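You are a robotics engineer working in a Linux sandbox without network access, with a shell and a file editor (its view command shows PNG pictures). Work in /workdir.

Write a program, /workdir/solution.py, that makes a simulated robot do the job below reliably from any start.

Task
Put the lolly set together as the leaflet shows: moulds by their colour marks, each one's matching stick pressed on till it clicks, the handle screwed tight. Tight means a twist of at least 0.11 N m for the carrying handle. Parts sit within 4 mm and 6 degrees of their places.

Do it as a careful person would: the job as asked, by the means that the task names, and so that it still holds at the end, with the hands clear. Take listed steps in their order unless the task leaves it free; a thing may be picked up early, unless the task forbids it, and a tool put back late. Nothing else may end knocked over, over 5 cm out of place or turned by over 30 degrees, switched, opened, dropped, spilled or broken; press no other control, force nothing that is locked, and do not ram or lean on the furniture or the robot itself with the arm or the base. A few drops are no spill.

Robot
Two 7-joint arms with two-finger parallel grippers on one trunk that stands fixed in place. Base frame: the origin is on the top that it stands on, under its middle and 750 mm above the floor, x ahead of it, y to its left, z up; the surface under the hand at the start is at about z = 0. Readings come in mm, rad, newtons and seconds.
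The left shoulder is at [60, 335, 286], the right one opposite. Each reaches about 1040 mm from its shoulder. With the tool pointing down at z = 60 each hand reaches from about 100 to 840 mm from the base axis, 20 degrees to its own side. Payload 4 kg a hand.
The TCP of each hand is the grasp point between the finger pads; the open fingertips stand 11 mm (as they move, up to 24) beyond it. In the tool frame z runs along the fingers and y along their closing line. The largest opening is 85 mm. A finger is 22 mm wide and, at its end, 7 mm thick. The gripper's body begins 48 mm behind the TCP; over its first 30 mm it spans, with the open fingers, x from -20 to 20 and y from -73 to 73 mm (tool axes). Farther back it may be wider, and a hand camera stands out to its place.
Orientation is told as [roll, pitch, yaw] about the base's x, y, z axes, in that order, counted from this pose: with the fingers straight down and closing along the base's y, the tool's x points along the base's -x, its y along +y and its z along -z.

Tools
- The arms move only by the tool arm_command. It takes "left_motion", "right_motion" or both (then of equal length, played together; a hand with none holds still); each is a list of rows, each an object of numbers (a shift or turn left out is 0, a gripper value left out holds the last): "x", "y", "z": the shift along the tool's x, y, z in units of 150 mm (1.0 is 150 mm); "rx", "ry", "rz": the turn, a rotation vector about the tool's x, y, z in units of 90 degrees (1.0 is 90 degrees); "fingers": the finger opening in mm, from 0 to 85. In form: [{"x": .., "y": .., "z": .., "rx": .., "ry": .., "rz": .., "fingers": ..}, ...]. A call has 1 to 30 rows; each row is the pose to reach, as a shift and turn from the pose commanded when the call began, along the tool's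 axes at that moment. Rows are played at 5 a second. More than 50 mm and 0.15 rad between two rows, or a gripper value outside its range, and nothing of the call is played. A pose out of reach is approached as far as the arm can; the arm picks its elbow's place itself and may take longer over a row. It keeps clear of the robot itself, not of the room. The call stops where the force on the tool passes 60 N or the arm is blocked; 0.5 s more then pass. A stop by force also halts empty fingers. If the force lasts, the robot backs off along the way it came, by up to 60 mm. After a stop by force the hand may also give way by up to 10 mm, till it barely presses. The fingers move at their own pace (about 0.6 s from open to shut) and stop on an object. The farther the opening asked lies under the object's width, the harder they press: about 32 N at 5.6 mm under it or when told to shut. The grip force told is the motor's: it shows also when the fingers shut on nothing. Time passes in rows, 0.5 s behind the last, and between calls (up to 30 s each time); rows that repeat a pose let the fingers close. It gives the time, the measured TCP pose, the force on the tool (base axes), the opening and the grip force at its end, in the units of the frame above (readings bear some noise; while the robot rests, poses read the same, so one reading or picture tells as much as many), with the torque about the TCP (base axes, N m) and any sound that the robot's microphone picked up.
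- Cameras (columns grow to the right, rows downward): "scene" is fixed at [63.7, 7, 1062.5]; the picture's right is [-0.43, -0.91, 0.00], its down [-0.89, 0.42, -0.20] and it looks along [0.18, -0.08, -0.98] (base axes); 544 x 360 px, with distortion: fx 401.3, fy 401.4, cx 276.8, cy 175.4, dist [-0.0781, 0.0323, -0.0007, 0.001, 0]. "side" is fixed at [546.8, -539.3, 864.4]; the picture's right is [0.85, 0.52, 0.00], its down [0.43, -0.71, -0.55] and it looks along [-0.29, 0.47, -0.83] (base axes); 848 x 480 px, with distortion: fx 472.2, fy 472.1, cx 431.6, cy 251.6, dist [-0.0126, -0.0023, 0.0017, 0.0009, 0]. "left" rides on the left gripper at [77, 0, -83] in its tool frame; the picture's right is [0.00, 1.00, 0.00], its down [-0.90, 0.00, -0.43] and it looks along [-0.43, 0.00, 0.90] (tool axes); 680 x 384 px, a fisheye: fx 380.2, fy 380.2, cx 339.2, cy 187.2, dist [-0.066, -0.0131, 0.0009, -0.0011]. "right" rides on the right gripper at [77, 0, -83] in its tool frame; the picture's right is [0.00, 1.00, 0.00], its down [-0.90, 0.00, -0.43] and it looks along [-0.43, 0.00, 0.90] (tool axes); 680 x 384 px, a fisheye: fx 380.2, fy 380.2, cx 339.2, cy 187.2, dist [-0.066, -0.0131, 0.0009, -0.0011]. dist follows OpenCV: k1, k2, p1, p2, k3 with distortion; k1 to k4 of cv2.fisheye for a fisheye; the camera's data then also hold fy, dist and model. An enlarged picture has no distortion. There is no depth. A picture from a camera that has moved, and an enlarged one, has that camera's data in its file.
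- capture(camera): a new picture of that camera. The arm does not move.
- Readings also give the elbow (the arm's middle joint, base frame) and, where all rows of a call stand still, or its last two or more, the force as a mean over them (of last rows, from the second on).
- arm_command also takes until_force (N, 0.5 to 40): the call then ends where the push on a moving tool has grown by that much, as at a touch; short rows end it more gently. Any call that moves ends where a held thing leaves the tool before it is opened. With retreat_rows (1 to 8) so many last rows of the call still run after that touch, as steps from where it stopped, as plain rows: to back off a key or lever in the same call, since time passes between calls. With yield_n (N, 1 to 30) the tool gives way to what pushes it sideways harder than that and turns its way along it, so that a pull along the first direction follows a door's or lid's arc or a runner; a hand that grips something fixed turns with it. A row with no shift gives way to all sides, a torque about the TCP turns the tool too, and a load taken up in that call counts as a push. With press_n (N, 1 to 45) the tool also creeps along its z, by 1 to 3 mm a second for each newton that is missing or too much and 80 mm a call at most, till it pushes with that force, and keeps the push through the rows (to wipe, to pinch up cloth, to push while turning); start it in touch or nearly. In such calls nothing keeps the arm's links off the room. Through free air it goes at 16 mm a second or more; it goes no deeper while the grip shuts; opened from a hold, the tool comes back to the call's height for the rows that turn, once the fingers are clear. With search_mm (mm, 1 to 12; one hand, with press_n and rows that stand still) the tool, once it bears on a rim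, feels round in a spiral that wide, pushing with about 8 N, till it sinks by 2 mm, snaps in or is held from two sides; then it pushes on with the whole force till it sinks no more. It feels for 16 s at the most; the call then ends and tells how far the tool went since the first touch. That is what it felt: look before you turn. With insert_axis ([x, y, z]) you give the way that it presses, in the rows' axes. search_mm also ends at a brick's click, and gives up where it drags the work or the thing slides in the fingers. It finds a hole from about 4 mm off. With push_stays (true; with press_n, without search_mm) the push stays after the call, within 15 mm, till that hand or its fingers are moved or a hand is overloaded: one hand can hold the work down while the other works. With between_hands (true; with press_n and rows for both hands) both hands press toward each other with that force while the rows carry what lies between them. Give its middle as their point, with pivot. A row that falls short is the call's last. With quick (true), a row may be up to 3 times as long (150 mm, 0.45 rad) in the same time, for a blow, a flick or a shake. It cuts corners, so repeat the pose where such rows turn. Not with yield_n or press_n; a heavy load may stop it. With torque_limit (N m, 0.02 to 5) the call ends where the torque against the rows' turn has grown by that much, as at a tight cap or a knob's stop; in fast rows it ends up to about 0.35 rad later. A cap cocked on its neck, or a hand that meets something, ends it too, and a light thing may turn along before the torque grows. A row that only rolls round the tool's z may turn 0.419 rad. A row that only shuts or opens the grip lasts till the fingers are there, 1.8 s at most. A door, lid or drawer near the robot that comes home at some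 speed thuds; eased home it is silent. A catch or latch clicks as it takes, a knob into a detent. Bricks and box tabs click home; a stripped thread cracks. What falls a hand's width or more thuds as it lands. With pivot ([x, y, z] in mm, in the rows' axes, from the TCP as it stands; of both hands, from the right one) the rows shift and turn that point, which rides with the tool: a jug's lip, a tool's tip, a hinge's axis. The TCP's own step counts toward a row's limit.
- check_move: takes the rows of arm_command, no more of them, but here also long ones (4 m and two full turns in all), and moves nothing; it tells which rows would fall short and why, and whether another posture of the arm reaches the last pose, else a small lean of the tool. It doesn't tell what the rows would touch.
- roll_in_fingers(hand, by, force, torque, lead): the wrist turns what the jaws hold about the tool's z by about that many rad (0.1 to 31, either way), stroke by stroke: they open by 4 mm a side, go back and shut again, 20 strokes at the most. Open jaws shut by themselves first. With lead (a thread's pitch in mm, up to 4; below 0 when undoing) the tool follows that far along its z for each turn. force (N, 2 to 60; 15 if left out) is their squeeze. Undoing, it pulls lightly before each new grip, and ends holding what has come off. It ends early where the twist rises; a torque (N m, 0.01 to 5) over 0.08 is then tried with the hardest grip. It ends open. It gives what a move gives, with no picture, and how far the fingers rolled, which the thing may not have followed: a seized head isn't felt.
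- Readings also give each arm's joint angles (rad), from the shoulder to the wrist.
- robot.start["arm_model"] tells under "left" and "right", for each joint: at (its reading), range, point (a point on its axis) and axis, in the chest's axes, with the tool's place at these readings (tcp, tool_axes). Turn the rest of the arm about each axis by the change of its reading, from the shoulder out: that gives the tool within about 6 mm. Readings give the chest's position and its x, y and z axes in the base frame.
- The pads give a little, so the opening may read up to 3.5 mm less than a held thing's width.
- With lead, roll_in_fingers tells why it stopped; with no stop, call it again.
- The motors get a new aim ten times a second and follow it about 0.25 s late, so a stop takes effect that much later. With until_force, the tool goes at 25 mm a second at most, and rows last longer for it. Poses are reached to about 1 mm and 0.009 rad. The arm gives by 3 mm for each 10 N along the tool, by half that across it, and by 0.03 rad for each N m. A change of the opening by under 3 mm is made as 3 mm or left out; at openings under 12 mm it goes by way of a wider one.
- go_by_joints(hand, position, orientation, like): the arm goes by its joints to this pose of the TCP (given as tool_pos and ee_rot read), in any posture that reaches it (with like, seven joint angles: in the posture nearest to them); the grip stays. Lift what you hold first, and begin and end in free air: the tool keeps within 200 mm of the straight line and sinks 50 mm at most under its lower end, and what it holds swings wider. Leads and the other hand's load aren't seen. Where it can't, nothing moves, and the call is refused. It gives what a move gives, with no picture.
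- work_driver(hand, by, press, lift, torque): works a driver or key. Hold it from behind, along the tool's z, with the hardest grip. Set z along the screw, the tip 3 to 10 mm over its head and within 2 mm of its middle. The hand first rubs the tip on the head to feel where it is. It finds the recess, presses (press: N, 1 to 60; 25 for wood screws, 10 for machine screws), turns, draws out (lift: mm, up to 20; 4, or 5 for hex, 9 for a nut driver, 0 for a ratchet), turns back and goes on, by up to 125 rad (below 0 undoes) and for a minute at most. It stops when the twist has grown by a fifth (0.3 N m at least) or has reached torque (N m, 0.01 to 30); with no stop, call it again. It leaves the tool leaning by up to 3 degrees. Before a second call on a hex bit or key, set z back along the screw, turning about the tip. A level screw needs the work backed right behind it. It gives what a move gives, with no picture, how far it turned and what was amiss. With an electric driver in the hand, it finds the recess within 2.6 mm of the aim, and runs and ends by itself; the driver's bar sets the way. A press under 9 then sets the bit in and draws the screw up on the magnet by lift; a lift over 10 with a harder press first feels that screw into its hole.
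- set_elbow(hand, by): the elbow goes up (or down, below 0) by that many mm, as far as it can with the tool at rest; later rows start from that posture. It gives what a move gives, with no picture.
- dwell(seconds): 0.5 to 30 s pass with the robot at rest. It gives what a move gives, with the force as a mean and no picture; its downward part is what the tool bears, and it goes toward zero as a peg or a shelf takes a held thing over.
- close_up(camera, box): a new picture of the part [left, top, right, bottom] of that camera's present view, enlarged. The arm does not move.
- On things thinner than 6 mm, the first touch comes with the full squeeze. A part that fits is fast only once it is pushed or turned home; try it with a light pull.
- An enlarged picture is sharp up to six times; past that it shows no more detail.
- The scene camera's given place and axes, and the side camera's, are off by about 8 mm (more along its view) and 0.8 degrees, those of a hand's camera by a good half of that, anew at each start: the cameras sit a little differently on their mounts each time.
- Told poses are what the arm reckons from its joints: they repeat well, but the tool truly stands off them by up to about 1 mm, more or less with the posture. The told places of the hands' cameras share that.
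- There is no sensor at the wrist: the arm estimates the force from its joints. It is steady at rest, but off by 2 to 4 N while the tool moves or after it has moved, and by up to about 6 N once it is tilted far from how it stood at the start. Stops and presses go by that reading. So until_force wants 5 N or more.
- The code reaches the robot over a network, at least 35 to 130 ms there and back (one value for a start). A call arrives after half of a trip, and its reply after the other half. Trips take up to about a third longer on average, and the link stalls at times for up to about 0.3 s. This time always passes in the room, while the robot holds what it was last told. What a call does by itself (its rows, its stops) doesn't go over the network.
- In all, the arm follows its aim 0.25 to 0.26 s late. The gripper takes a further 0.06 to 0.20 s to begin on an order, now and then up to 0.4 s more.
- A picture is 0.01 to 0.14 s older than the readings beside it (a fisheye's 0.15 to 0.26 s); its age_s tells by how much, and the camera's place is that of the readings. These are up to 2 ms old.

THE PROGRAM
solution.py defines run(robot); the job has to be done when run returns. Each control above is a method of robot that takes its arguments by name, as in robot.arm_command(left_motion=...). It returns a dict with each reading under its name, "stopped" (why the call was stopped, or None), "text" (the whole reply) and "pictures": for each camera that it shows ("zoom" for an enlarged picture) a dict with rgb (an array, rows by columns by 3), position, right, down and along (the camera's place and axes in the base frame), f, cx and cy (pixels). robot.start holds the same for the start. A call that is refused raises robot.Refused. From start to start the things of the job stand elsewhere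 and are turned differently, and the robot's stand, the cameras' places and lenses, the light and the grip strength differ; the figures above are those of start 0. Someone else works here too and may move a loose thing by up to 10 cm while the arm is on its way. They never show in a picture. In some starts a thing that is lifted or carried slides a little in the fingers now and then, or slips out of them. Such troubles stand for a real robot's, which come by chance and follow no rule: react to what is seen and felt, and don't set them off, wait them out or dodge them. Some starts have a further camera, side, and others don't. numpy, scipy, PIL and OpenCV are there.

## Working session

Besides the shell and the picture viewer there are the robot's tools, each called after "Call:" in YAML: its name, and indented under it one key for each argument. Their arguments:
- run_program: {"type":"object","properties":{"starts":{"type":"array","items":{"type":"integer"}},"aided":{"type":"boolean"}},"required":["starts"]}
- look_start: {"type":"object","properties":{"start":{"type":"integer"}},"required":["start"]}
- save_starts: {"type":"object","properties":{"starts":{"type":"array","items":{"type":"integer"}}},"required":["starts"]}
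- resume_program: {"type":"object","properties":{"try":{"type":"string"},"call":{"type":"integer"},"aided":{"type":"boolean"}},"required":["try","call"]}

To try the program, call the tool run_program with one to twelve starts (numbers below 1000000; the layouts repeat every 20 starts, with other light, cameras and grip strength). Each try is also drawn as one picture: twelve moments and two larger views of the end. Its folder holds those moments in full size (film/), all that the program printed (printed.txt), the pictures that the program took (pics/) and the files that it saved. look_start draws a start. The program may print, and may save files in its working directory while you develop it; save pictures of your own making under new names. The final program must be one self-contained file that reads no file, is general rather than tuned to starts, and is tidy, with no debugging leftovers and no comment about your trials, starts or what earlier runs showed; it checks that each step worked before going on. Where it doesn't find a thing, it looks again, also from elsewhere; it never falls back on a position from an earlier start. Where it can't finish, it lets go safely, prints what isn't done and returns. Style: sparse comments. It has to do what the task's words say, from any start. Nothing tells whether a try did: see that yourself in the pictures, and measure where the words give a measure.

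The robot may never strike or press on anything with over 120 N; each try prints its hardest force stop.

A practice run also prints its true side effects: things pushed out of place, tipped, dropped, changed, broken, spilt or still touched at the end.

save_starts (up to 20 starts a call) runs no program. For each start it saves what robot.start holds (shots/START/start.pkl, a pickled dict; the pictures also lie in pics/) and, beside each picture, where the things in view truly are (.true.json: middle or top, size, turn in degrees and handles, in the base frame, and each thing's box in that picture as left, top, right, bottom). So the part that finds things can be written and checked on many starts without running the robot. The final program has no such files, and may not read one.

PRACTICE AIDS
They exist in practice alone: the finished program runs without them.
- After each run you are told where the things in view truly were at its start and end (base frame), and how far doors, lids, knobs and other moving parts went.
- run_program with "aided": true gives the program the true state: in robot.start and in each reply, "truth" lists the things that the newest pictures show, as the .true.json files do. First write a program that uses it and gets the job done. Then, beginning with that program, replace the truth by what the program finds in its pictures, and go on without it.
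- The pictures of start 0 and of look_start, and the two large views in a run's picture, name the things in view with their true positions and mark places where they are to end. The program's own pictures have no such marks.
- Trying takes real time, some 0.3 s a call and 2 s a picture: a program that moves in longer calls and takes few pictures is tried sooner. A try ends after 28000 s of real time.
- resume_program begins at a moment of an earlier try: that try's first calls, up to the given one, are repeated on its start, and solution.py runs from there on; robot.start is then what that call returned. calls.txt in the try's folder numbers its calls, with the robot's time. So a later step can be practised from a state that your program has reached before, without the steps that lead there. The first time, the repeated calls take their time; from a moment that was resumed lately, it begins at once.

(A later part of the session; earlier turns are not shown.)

Call:
run_program:
  starts: [200,321,442,563,684,805,926,1047,1168,1289]
  aided: false

```text
start 200: the program ran to its end; ended at 784 s after 390 calls; force stops 0; side effects: none; picture: runs/032_start200/film.png
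truly, at the start (base frame, mm): lolly stand middle [295.0, -62.0, 35.0], turned -90.0 degrees; red lolly mould middle [316.0, -368.0, 53.0], turned -89.0 degrees; orange lolly mould middle [394.0, -423.0, 53.0], turned -33.0 degrees; yellow lolly mould middle [385.0, 278.0, 53.0], turned -163.0 degrees; green lolly mould middle [374.0, 150.0, 53.0], turned 96.0 degrees; blue lolly mould middle [299.0, -210.0, 37.0], turned 1.0 degrees; purple lolly mould middle [321.0, 255.0, 53.0], turned -89.0 degrees; red lolly stick middle [229.0, 181.0, 75.0], turned -89.0 degrees; orange lolly stick middle [228.0, 253.0, 75.0], turned -89.0 degrees; yellow lolly stick middle [223.0, -369.0, 75.0], turned -89.0 degrees; green lolly stick middle [224.0, -441.0, 75.0], turned -89.0 degrees; blue lolly stick middle [227.0, 325.0, 75.0], turned -89.0 degrees; purple lolly stick middle [222.0, -297.0, 75.0], turned -89.0 degrees; carrying handle middle [428.0, -192.0, 15.0], turned 91.0 degrees; lid middle [550.0, 240.0, 201.0], turned -78.0 degrees; drying board middle [308.0, -368.0, 38.0], turned -89.0 degrees
truly, at the end (base frame, mm): lolly stand middle [295.0, -62.0, 35.0], turned -90.0 degrees; red lolly mould middle [327.0, 6.0, 51.0], turned 90.0 degrees; orange lolly mould middle [327.0, -62.0, 51.0], turned 90.0 degrees; yellow lolly mould middle [327.0, -129.0, 51.0], turned 90.0 degrees; green lolly mould middle [263.0, 7.0, 51.0], turned 89.0 degrees; blue lolly mould middle [264.0, -62.0, 51.0], turned 90.0 degrees; purple lolly mould middle [263.0, -130.0, 51.0], turned 90.0 degrees; red lolly stick middle [327.0, 6.0, 86.0], turned -90.0 degrees; orange lolly stick middle [327.0, -62.0, 86.0], turned -91.0 degrees; yellow lolly stick middle [327.0, -130.0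, 86.0], turned 90.0 degrees; green lolly stick middle [263.0, 7.0, 86.0], turned 90.0 degrees; blue lolly stick middle [264.0, -62.0, 86.0], turned 90.0 degrees; purple lolly stick middle [263.0, -129.0, 86.0], turned -90.0 degrees; carrying handle middle [295.0, -62.0, 122.0], turned 67.0 degrees; lid middle [550.0, 240.0, 201.0], turned -78.0 degrees; lid middle [600.0, 380.0, 109.0], turned -82.0 degrees
The lolly set is put together.

start 321: the program ran to its end; ended at 855 s after 440 calls; force stops 0; side effects: none; picture: runs/032_start321/film.png
truly, at the start (base frame, mm): lolly stand middle [243.0, -57.0, 35.0], turned -96.0 degrees; red lolly mould middle [263.0, -365.0, 53.0], turned -90.0 degrees; orange lolly mould middle [345.0, -560.0, 12.0], turned 171.0 degrees; yellow lolly mould middle [292.0, 391.0, 53.0], turned -132.0 degrees; green lolly mould middle [309.0, 111.0, 43.0], turned -104.0 degrees; blue lolly mould middle [293.0, -208.0, 38.0], turned 177.0 degrees; purple lolly mould middle [275.0, 279.0, 53.0], turned -87.0 degrees; red lolly stick middle [186.0, 202.0, 75.0], turned -87.0 degrees; orange lolly stick middle [182.0, 274.0, 75.0], turned -87.0 degrees; yellow lolly stick middle [170.0, -365.0, 75.0], turned -90.0 degrees; green lolly stick middle [170.0, -437.0, 75.0], turned -90.0 degrees; blue lolly stick middle [178.0, 346.0, 75.0], turned -87.0 degrees; purple lolly stick middle [170.0, -293.0, 75.0], turned -90.0 degrees; carrying handle middle [411.0, -292.0, 16.0], turned -60.0 degrees; lid middle [500.0, 240.0, 201.0], turned -78.0 degrees; almond drink carton middle [500.0, 240.0, 102.0], turned -78.0 degrees
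truly, at the end (base frame, mm): lolly stand middle [243.0, -57.0, 35.0], turned -96.0 degrees; red lolly mould middle [280.0, 7.0, 51.0], turned 85.0 degrees; orange lolly mould middle [274.0, -60.0, 51.0], turned 84.0 degrees; yellow lolly mould middle [268.0, -127.0, 51.0], turned 85.0 degrees; green lolly mould middle [218.0, 15.0, 51.0], turned -96.0 degrees; blue lolly mould middle [210.0, -53.0, 51.0], turned -96.0 degrees; purple lolly mould middle [204.0, -121.0, 51.0], turned -96.0 degrees; red lolly stick middle [280.0, 7.0, 86.0], turned -96.0 degrees; orange lolly stick middle [274.0, -60.0, 86.0], turned -96.0 degrees; yellow lolly stick middle [268.0, -127.0, 86.0], turned 84.0 degrees; green lolly stick middle [218.0, 15.0, 86.0], turned 85.0 degrees; blue lolly stick middle [210.0, -54.0, 86.0], turned -96.0 degrees; purple lolly stick middle [204.0, -122.0, 86.0], turned -95.0 degrees; carrying handle middle [243.0, -57.0, 122.0], turned 146.0 degrees; lid middle [500.0, 240.0, 201.0], turned -78.0 degrees; lid middle [550.0, 380.0, 109.0], turned -82.0 degrees
The lolly set is put together.

start 442: the program ran to its end; ended at 937 s after 484 calls; force stops 0; side effects: none; picture: runs/032_start442/film.png
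truly, at the start (base frame, mm): lolly stand middle [298.0, 107.0, 35.0], turned -91.0 degrees; red lolly mould middle [305.0, -223.0, 53.0], turned -90.0 degrees; orange lolly mould middle [365.0, -282.0, 53.0], turned 146.0 degrees; yellow lolly mould middle [399.0, 417.0, 53.0], turned -115.0 degrees; green lolly mould middle [283.0, 312.0, 53.0], turned -136.0 degrees; blue lolly mould middle [283.0, -57.0, 43.0], turned -53.0 degrees; purple lolly mould middle [314.0, 397.0, 53.0], turned -95.0 degrees; red lolly stick middle [215.0, 334.0, 75.0], turned -95.0 degrees; orange lolly stick middle [222.0, 406.0, 75.0], turned -95.0 degrees; yellow lolly stick middle [212.0, -223.0, 75.0], turned -90.0 degrees; green lolly stick middle [212.0, -295.0, 75.0], turned -90.0 degrees; blue lolly stick middle [228.0, 477.0, 75.0], turned -95.0 degrees; purple lolly stick middle [212.0, -151.0, 75.0], turned -90.0 degrees; carrying handle middle [418.0, -189.0, 16.0], turned 3.0 degrees; lid middle [550.0, 390.0, 201.0], turned -78.0 degrees; almond drink carton middle [550.0, 390.0, 102.0], turned -78.0 degrees
truly, at the end (base frame, mm): lolly stand middle [297.0, 106.0, 35.0], turned -91.0 degrees; red lolly mould middle [329.0, 173.0, 51.0], turned 89.0 degrees; orange lolly mould middle [328.0, 105.0, 51.0], turned -91.0 degrees; yellow lolly mould middle [329.0, 38.0, 51.0], turned 86.0 degrees; green lolly mould middle [265.0, 175.0, 51.0], turned 89.0 degrees; blue lolly mould middle [265.0, 107.0, 51.0], turned -91.0 degrees; purple lolly mould middle [264.0, 39.0, 51.0], turned 89.0 degrees; red lolly stick middle [329.0, 172.0, 87.0], turned 89.0 degrees; orange lolly stick middle [328.0, 105.0, 86.0], turned 89.0 degrees; yellow lolly stick middle [329.0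, 38.0, 86.0], turned -94.0 degrees; green lolly stick middle [265.0, 174.0, 86.0], turned -90.0 degrees; blue lolly stick middle [265.0, 107.0, 86.0], turned 89.0 degrees; purple lolly stick middle [264.0, 39.0, 86.0], turned -90.0 degrees; carrying handle middle [297.0, 106.0, 122.0], turned 148.0 degrees; lid middle [550.0, 390.0, 201.0], turned -78.0 degrees; almond drink carton middle [550.0, 390.0, 102.0], turned -78.0 degrees
a part slipped out of the fingers
The lolly set is put together.

start 563: the program ran to its end; ended at 879 s after 449 calls; force stops 0; side effects: none; picture: runs/032_start563/film.png
truly, at the start (base frame, mm): lolly stand middle [288.0, 19.0, 35.0], turned -90.0 degrees; red lolly mould middle [313.0, -319.0, 53.0], turned -89.0 degrees; orange lolly mould middle [383.0, -358.0, 53.0], turned -46.0 degrees; yellow lolly mould middle [368.0, 410.0, 53.0], turned 21.0 degrees; green lolly mould middle [337.0, 210.0, 53.0], turned 75.0 degrees; blue lolly mould middle [400.0, -203.0, 53.0], turned -78.0 degrees; purple lolly mould middle [323.0, 333.0, 53.0], turned -81.0 degrees; red lolly stick middle [241.0, 248.0, 75.0], turned -81.0 degrees; orange lolly stick middle [231.0, 319.0, 75.0], turned -81.0 degrees; yellow lolly stick middle [220.0, -320.0, 75.0], turned -89.0 degrees; green lolly stick middle [221.0, -392.0, 75.0], turned -89.0 degrees; blue lolly stick middle [220.0, 390.0, 75.0], turned -81.0 degrees; purple lolly stick middle [219.0, -248.0, 75.0], turned -89.0 degrees; carrying handle middle [459.0, -253.0, 16.0], turned 31.0 degrees; lid middle [550.0, 290.0, 201.0], turned -78.0 degrees; almond drink carton middle [550.0, 290.0, 102.0], turned -78.0 degrees
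truly, at the end (base frame, mm): lolly stand middle [288.0, 19.0, 35.0], turned -91.0 degrees; red lolly mould middle [321.0, 86.0, 51.0], turned -91.0 degrees; orange lolly mould middle [320.0, 17.0, 51.0], turned 89.0 degrees; yellow lolly mould middle [320.0, -49.0, 51.0], turned -91.0 degrees; green lolly mould middle [257.0, 88.0, 51.0], turned -91.0 degrees; blue lolly mould middle [256.0, 19.0, 51.0], turned 89.0 degrees; purple lolly mould middle [254.0, -49.0, 51.0], turned -91.0 degrees; red lolly stick middle [321.0, 85.0, 86.0], turned 89.0 degrees; orange lolly stick middle [320.0, 18.0, 86.0], turned -92.0 degrees; yellow lolly stick middle [320.0, -50.0, 86.0], turned 90.0 degrees; green lolly stick middle [257.0, 88.0, 86.0], turned 90.0 degrees; blue lolly stick middle [256.0, 18.0, 86.0], turned 89.0 degrees; purple lolly stick middle [254.0, -48.0, 86.0], turned -90.0 degrees; carrying handle middle [288.0, 19.0, 122.0], turned 1.0 degrees; lid middle [550.0, 290.0, 201.0], turned -78.0 degrees; almond drink carton middle [550.0, 290.0, 102.0], turned -78.0 degrees
a part slipped out of the fingers
The lolly set is put together.

start 684: the program ran to its end; ended at 854 s after 441 calls; force stops 0; side effects: none; picture: runs/032_start684/film.png
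truly, at the start (base frame, mm): lolly stand middle [287.0, -58.0, 35.0], turned -89.0 degrees; red lolly mould middle [307.0, -376.0, 53.0], turned -87.0 degrees; orange lolly mould middle [331.0, -443.0, 53.0], turned -96.0 degrees; yellow lolly mould middle [380.0, 410.0, 43.0], turned -11.0 degrees; green lolly mould middle [332.0, 151.0, 53.0], turned 45.0 degrees; blue lolly mould middle [343.0, -314.0, 53.0], turned 122.0 degrees; purple lolly mould middle [322.0, 250.0, 53.0], turned -92.0 degrees; red lolly stick middle [226.0, 182.0, 75.0], turned -92.0 degrees; orange lolly stick middle [229.0, 254.0, 75.0], turned -92.0 degrees; yellow lolly stick middle [214.0, -381.0, 75.0], turned -87.0 degrees; green lolly stick middle [218.0, -453.0, 75.0], turned -87.0 degrees; blue lolly stick middle [231.0, 326.0, 75.0], turned -92.0 degrees; purple lolly stick middle [210.0, -309.0, 75.0], turned -87.0 degrees; carrying handle middle [415.0, -157.0, 11.0], turned 61.0 degrees; lid middle [550.0, 240.0, 201.0], turned -78.0 degrees; lolly leaflet middle [577.0, -60.0, 133.0], turned -92.0 degrees
truly, at the end (base frame, mm): lolly stand middle [287.0, -58.0, 35.0], turned -89.0 degrees; red lolly mould middle [317.0, 11.0, 51.0], turned 91.0 degrees; orange lolly mould middle [319.0, -58.0, 51.0], turned 91.0 degrees; yellow lolly mould middle [320.0, -124.0, 51.0], turned -89.0 degrees; green lolly mould middle [253.0, 10.0, 51.0], turned 91.0 degrees; blue lolly mould middle [255.0, -60.0, 51.0], turned -88.0 degrees; purple lolly mould middle [256.0, -126.0, 51.0], turned -89.0 degrees; red lolly stick middle [317.0, 11.0, 86.0], turned -89.0 degrees; orange lolly stick middle [319.0, -58.0, 86.0], turned -89.0 degrees; yellow lolly stick middle [320.0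, -124.0, 86.0], turned 91.0 degrees; green lolly stick middle [253.0, 10.0, 86.0], turned 91.0 degrees; blue lolly stick middle [255.0, -59.0, 86.0], turned -89.0 degrees; purple lolly stick middle [256.0, -126.0, 86.0], turned -89.0 degrees; carrying handle middle [287.0, -58.0, 122.0], turned 4.0 degrees; lid middle [550.0, 240.0, 201.0], turned -78.0 degrees; lid middle [600.0, 380.0, 109.0], turned -82.0 degrees
The lolly set is put together.

start 805: the program ran to its end; ended at 819 s after 426 calls; force stops 0; side effects: none; picture: runs/032_start805/film.png
truly, at the start (base frame, mm): lolly stand middle [299.0, -9.0, 35.0], turned -97.0 degrees; red lolly mould middle [315.0, -324.0, 53.0], turned -87.0 degrees; orange lolly mould middle [345.0, -427.0, 53.0], turned 74.0 degrees; yellow lolly mould middle [294.0, 425.0, 53.0], turned -94.0 degrees; green lolly mould middle [335.0, 160.0, 43.0], turned -36.0 degrees; blue lolly mould middle [392.0, -299.0, 53.0], turned 41.0 degrees; purple lolly mould middle [313.0, 315.0, 53.0], turned -90.0 degrees; red lolly stick middle [220.0, 243.0, 75.0], turned -90.0 degrees; orange lolly stick middle [220.0, 315.0, 75.0], turned -90.0 degrees; yellow lolly stick middle [222.0, -329.0, 75.0], turned -87.0 degrees; green lolly stick middle [225.0, -401.0, 75.0], turned -87.0 degrees; blue lolly stick middle [220.0, 387.0, 75.0], turned -90.0 degrees; purple lolly stick middle [218.0, -257.0, 75.0], turned -87.0 degrees; carrying handle middle [425.0, -141.0, 15.0], turned 93.0 degrees; lid middle [550.0, 290.0, 201.0], turned -78.0 degrees; almond drink carton middle [550.0, 290.0, 102.0], turned -78.0 degrees
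truly, at the end (base frame, mm): lolly stand middle [299.0, -9.0, 35.0], turned -98.0 degrees; red lolly mould middle [341.0, 53.0, 51.0], turned -98.0 degrees; orange lolly mould middle [332.0, -13.0, 51.0], turned 81.0 degrees; yellow lolly mould middle [322.0, -81.0, 51.0], turned 82.0 degrees; green lolly mould middle [277.0, 62.0, 51.0], turned -98.0 degrees; blue lolly mould middle [268.0, -4.0, 51.0], turned 82.0 degrees; purple lolly mould middle [257.0, -71.0, 51.0], turned 81.0 degrees; red lolly stick middle [342.0, 53.0, 86.0], turned 82.0 degrees; orange lolly stick middle [331.0, -14.0, 86.0], turned 81.0 degrees; yellow lolly stick middle [322.0, -80.0, 86.0], turned 82.0 degrees; green lolly stick middle [277.0, 63.0, 86.0], turned 82.0 degrees; blue lolly stick middle [268.0, -5.0, 86.0], turned 82.0 degrees; purple lolly stick middle [257.0, -70.0, 86.0], turned -99.0 degrees; carrying handle middle [299.0, -9.0, 122.0], turned -98.0 degrees; lid middle [550.0, 290.0, 201.0], turned -78.0 degrees; almond drink carton middle [550.0, 290.0, 102.0], turned -78.0 degrees
The lolly set is put together.

start 926: the program ran to its end; ended at 975 s after 488 calls; force stops 0; side effects: none; picture: runs/032_start926/film.png
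truly, at the start (base frame, mm): lolly stand middle [286.0, -116.0, 35.0], turned -76.0 degrees; red lolly mould middle [316.0, -428.0, 53.0], turned -90.0 degrees; orange lolly mould middle [284.0, -613.0, 14.0], turned 173.0 degrees; yellow lolly mould middle [319.0, 340.0, 53.0], turned -136.0 degrees; green lolly mould middle [273.0, 72.0, 43.0], turned -62.0 degrees; blue lolly mould middle [340.0, -364.0, 53.0], turned 102.0 degrees; purple lolly mould middle [325.0, 223.0, 53.0], turned -91.0 degrees; red lolly stick middle [230.0, 153.0, 75.0], turned -91.0 degrees; orange lolly stick middle [232.0, 225.0, 75.0], turned -91.0 degrees; yellow lolly stick middle [223.0, -427.0, 75.0], turned -90.0 degrees; green lolly stick middle [222.0, -499.0, 75.0], turned -90.0 degrees; blue lolly stick middle [233.0, 297.0, 75.0], turned -91.0 degrees; purple lolly stick middle [223.0, -355.0, 75.0], turned -90.0 degrees; carrying handle middle [538.0, -402.0, 11.0], turned -65.0 degrees; lid middle [550.0, 190.0, 201.0], turned -78.0 degrees; almond drink carton middle [550.0, 190.0, 102.0], turned -78.0 degrees
truly, at the end (base frame, mm): lolly stand middle [286.0, -116.0, 35.0], turned -76.0 degrees; red lolly mould middle [302.0, -43.0, 51.0], turned -76.0 degrees; orange lolly mould middle [318.0, -108.0, 51.0], turned -76.0 degrees; yellow lolly mould middle [333.0, -175.0, 51.0], turned 103.0 degrees; green lolly mould middle [239.0, -59.0, 51.0], turned -76.0 degrees; blue lolly mould middle [256.0, -123.0, 51.0], turned 104.0 degrees; purple lolly mould middle [272.0, -190.0, 51.0], turned -76.0 degrees; red lolly stick middle [302.0, -43.0, 86.0], turned -76.0 degrees; orange lolly stick middle [318.0, -109.0, 86.0], turned -76.0 degrees; yellow lolly stick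 middle [333.0, -174.0, 86.0], turned 104.0 degrees; green lolly stick middle [239.0, -58.0, 86.0], turned 104.0 degrees; blue lolly stick middle [256.0, -124.0, 86.0], turned -76.0 degrees; purple lolly stick middle [272.0, -191.0, 86.0], turned 105.0 degrees; carrying handle middle [286.0, -116.0, 122.0], turned -164.0 degrees; lid middle [550.0, 190.0, 201.0], turned -78.0 degrees; lid middle [600.0, 330.0, 109.0], turned -82.0 degrees
truly, parts that move: spray bottle trigger turns from 0 (shut) to 20 (open) degrees: -0 at the start, -0 to -0 on the way, -0 at the end
a part slipped out of the fingers
The lolly set is put together.

start 1047: the program ran to its end; ended at 768 s after 384 calls; force stops 0; side effects: none; picture: runs/032_start1047/film.png
truly, at the start (base frame, mm): lolly stand middle [295.0, 0.0, 35.0], turned -90.0 degrees; red lolly mould middle [316.0, -327.0, 53.0], turned -91.0 degrees; orange lolly mould middle [377.0, -347.0, 53.0], turned 75.0 degrees; yellow lolly mould middle [340.0, 400.0, 53.0], turned -128.0 degrees; green lolly mould middle [282.0, 144.0, 43.0], turned -3.0 degrees; blue lolly mould middle [287.0, -154.0, 43.0], turned 90.0 degrees; purple lolly mould middle [306.0, 314.0, 53.0], turned -84.0 degrees; red lolly stick middle [221.0, 232.0, 75.0], turned -84.0 degrees; orange lolly stick middle [214.0, 304.0, 75.0], turned -84.0 degrees; yellow lolly stick middle [223.0, -326.0, 75.0], turned -91.0 degrees; green lolly stick middle [222.0, -398.0, 75.0], turned -91.0 degrees; blue lolly stick middle [206.0, 376.0, 75.0], turned -84.0 degrees; purple lolly stick middle [224.0, -254.0, 75.0], turned -91.0 degrees; carrying handle middle [400.0, -199.0, 16.0], turned 144.0 degrees; lid middle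 [550.0, 290.0, 201.0], turned -78.0 degrees; lolly leaflet middle [580.0, 0.0, 133.0], turned -90.0 degrees
truly, at the end (base frame, mm): lolly stand middle [295.0, 0.0, 35.0], turned -90.0 degrees; red lolly mould middle [327.0, 67.0, 51.0], turned 90.0 degrees; orange lolly mould middle [327.0, -1.0, 51.0], turned 90.0 degrees; yellow lolly mould middle [327.0, -69.0, 51.0], turned 90.0 degrees; green lolly mould middle [264.0, 67.0, 51.0], turned -90.0 degrees; blue lolly mould middle [262.0, 0.0, 51.0], turned 90.0 degrees; purple lolly mould middle [262.0, -67.0, 51.0], turned -90.0 degrees; red lolly stick middle [327.0, 67.0, 86.0], turned -90.0 degrees; orange lolly stick middle [327.0, -1.0, 86.0], turned -91.0 degrees; yellow lolly stick middle [327.0, -68.0, 86.0], turned 91.0 degrees; green lolly stick middle [264.0, 68.0, 86.0], turned 90.0 degrees; blue lolly stick middle [262.0, -1.0, 86.0], turned 89.0 degrees; purple lolly stick middle [262.0, -67.0, 86.0], turned -90.0 degrees; carrying handle middle [295.0, 0.0, 122.0], turned -118.0 degrees; lid middle [550.0, 290.0, 201.0], turned -78.0 degrees; almond drink carton middle [550.0, 290.0, 102.0], turned -78.0 degrees
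The lolly set is put together.

start 1168: the program ran to its end; ended at 956 s after 491 calls; force stops 0; side effects: none; picture: runs/032_start1168/film.png
truly, at the start (base frame, mm): lolly stand middle [297.0, -105.0, 35.0], turned -62.0 degrees; red lolly mould middle [309.0, -415.0, 53.0], turned -93.0 degrees; orange lolly mould middle [392.0, -618.0, 13.0], turned -175.0 degrees; yellow lolly mould middle [242.0, 389.0, 11.0], turned 0.0 degrees; green lolly mould middle [363.0, 174.0, 53.0], turned 57.0 degrees; blue lolly mould middle [332.0, -270.0, 43.0], turned 142.0 degrees; purple lolly mould middle [308.0, 211.0, 53.0], turned -90.0 degrees; red lolly stick middle [215.0, 139.0, 75.0], turned -90.0 degrees; orange lolly stick middle [215.0, 211.0, 75.0], turned -90.0 degrees; yellow lolly stick middle [216.0, -411.0, 75.0], turned -93.0 degrees; green lolly stick middle [213.0, -483.0, 75.0], turned -93.0 degrees; blue lolly stick middle [215.0, 283.0, 75.0], turned -90.0 degrees; purple lolly stick middle [220.0, -339.0, 75.0], turned -93.0 degrees; carrying handle middle [431.0, -361.0, 21.0], turned -92.0 degrees; lid middle [550.0, 190.0, 201.0], turned -78.0 degrees; almond drink carton middle [550.0, 190.0, 102.0], turned -78.0 degrees
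truly, at the end (base frame, mm): lolly stand middle [297.0, -105.0, 35.0], turned -62.0 degrees; red lolly mould middle [293.0, -30.0, 51.0], turned -62.0 degrees; orange lolly mould middle [324.0, -91.0, 51.0], turned -62.0 degrees; yellow lolly mould middle [358.0, -151.0, 51.0], turned -63.0 degrees; green lolly mould middle [238.0, -60.0, 51.0], turned -62.0 degrees; blue lolly mould middle [268.0, -120.0, 51.0], turned -62.0 degrees; purple lolly mould middle [300.0, -180.0, 51.0], turned -62.0 degrees; red lolly stick middle [294.0, -31.0, 86.0], turned -62.0 degrees; orange lolly stick middle [325.0, -91.0, 86.0], turned -62.0 degrees; yellow lolly stick middle [358.0, -150.0, 86.0], turned -62.0 degrees; green lolly stick middle [237.0, -60.0, 86.0], turned -61.0 degrees; blue lolly stick middle [267.0, -119.0, 86.0], turned -62.0 degrees; purple lolly stick middle [300.0, -181.0, 86.0], turned 119.0 degrees; carrying handle middle [297.0, -105.0, 122.0], turned 58.0 degrees; lid middle [550.0, 190.0, 201.0], turned -78.0 degrees; lid middle [600.0, 330.0, 109.0], turned -82.0 degrees
truly, parts that move: spray bottle trigger turns from 0 (shut) to 20 (open) degrees: -0 at the start, -0 to -0 on the way, -0 at the end
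The lolly set is put together.

start 1289: the program ran to its end; ended at 791 s after 391 calls; force stops 0; side effects: none; picture: runs/032_start1289/film.png
truly, at the start (base frame, mm): lolly stand middle [280.0, -12.0, 35.0], turned -76.0 degrees; red lolly mould middle [308.0, -333.0, 53.0], turned -93.0 degrees; orange lolly mould middle [357.0, -425.0, 53.0], turned -104.0 degrees; yellow lolly mould middle [276.0, 427.0, 53.0], turned -44.0 degrees; green lolly mould middle [369.0, 168.0, 43.0], turned -80.0 degrees; blue lolly mould middle [282.0, -228.0, 53.0], turned 97.0 degrees; purple lolly mould middle [308.0, 314.0, 53.0], turned -87.0 degrees; red lolly stick middle [218.0, 237.0, 75.0], turned -87.0 degrees; orange lolly stick middle [215.0, 309.0, 75.0], turned -87.0 degrees; yellow lolly stick middle [215.0, -329.0, 75.0], turned -93.0 degrees; green lolly stick middle [211.0, -401.0, 75.0], turned -93.0 degrees; blue lolly stick middle [211.0, 381.0, 75.0], turned -87.0 degrees; purple lolly stick middle [218.0, -257.0, 75.0], turned -93.0 degrees; carrying handle middle [414.0, -262.0, 21.0], turned 108.0 degrees; lid middle [550.0, 290.0, 201.0], turned -78.0 degrees; lolly leaflet middle [584.0, -17.0, 133.0], turned -89.0 degrees
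truly, at the end (base frame, mm): lolly stand middle [280.0, -12.0, 35.0], turned -76.0 degrees; red lolly mould middle [294.0, 62.0, 51.0], turned 104.0 degrees; orange lolly mould middle [312.0, -4.0, 51.0], turned -75.0 degrees; yellow lolly mould middle [328.0, -70.0, 51.0], turned -76.0 degrees; green lolly mould middle [233.0, 46.0, 51.0], turned -76.0 degrees; blue lolly mould middle [250.0, -20.0, 51.0], turned 104.0 degrees; purple lolly mould middle [266.0, -86.0, 51.0], turned -76.0 degrees; red lolly stick middle [294.0, 62.0, 86.0], turned -76.0 degrees; orange lolly stick middle [312.0, -4.0, 86.0], turned -76.0 degrees; yellow lolly stick middle [328.0, -69.0, 86.0], turned 104.0 degrees; green lolly stick middle [233.0, 47.0, 86.0], turned 104.0 degrees; blue lolly stick middle [249.0, -20.0, 86.0], turned 104.0 degrees; purple lolly stick middle [266.0, -86.0, 86.0], turned 105.0 degrees; carrying handle middle [280.0, -12.0, 122.0], turned 45.0 degrees; lid middle [550.0, 290.0, 201.0], turned -78.0 degrees; almond drink carton middle [550.0, 290.0, 102.0], turned -78.0 degrees
The lolly set is put together.
```

```bash
cd /workdir && cmp solution.py bak/solution_final1.py && echo same && wc -l solution.py && python3 -m py_compile solution.py && grep -nE "open\(|pickle|truth|imwrite|\.save" solution.py | head
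```

```text
same
1775 solution.py
1533:    def into_the_open(self, part):
1541:        self.into_the_open(part)
1593:        self.into_the_open(part)
```

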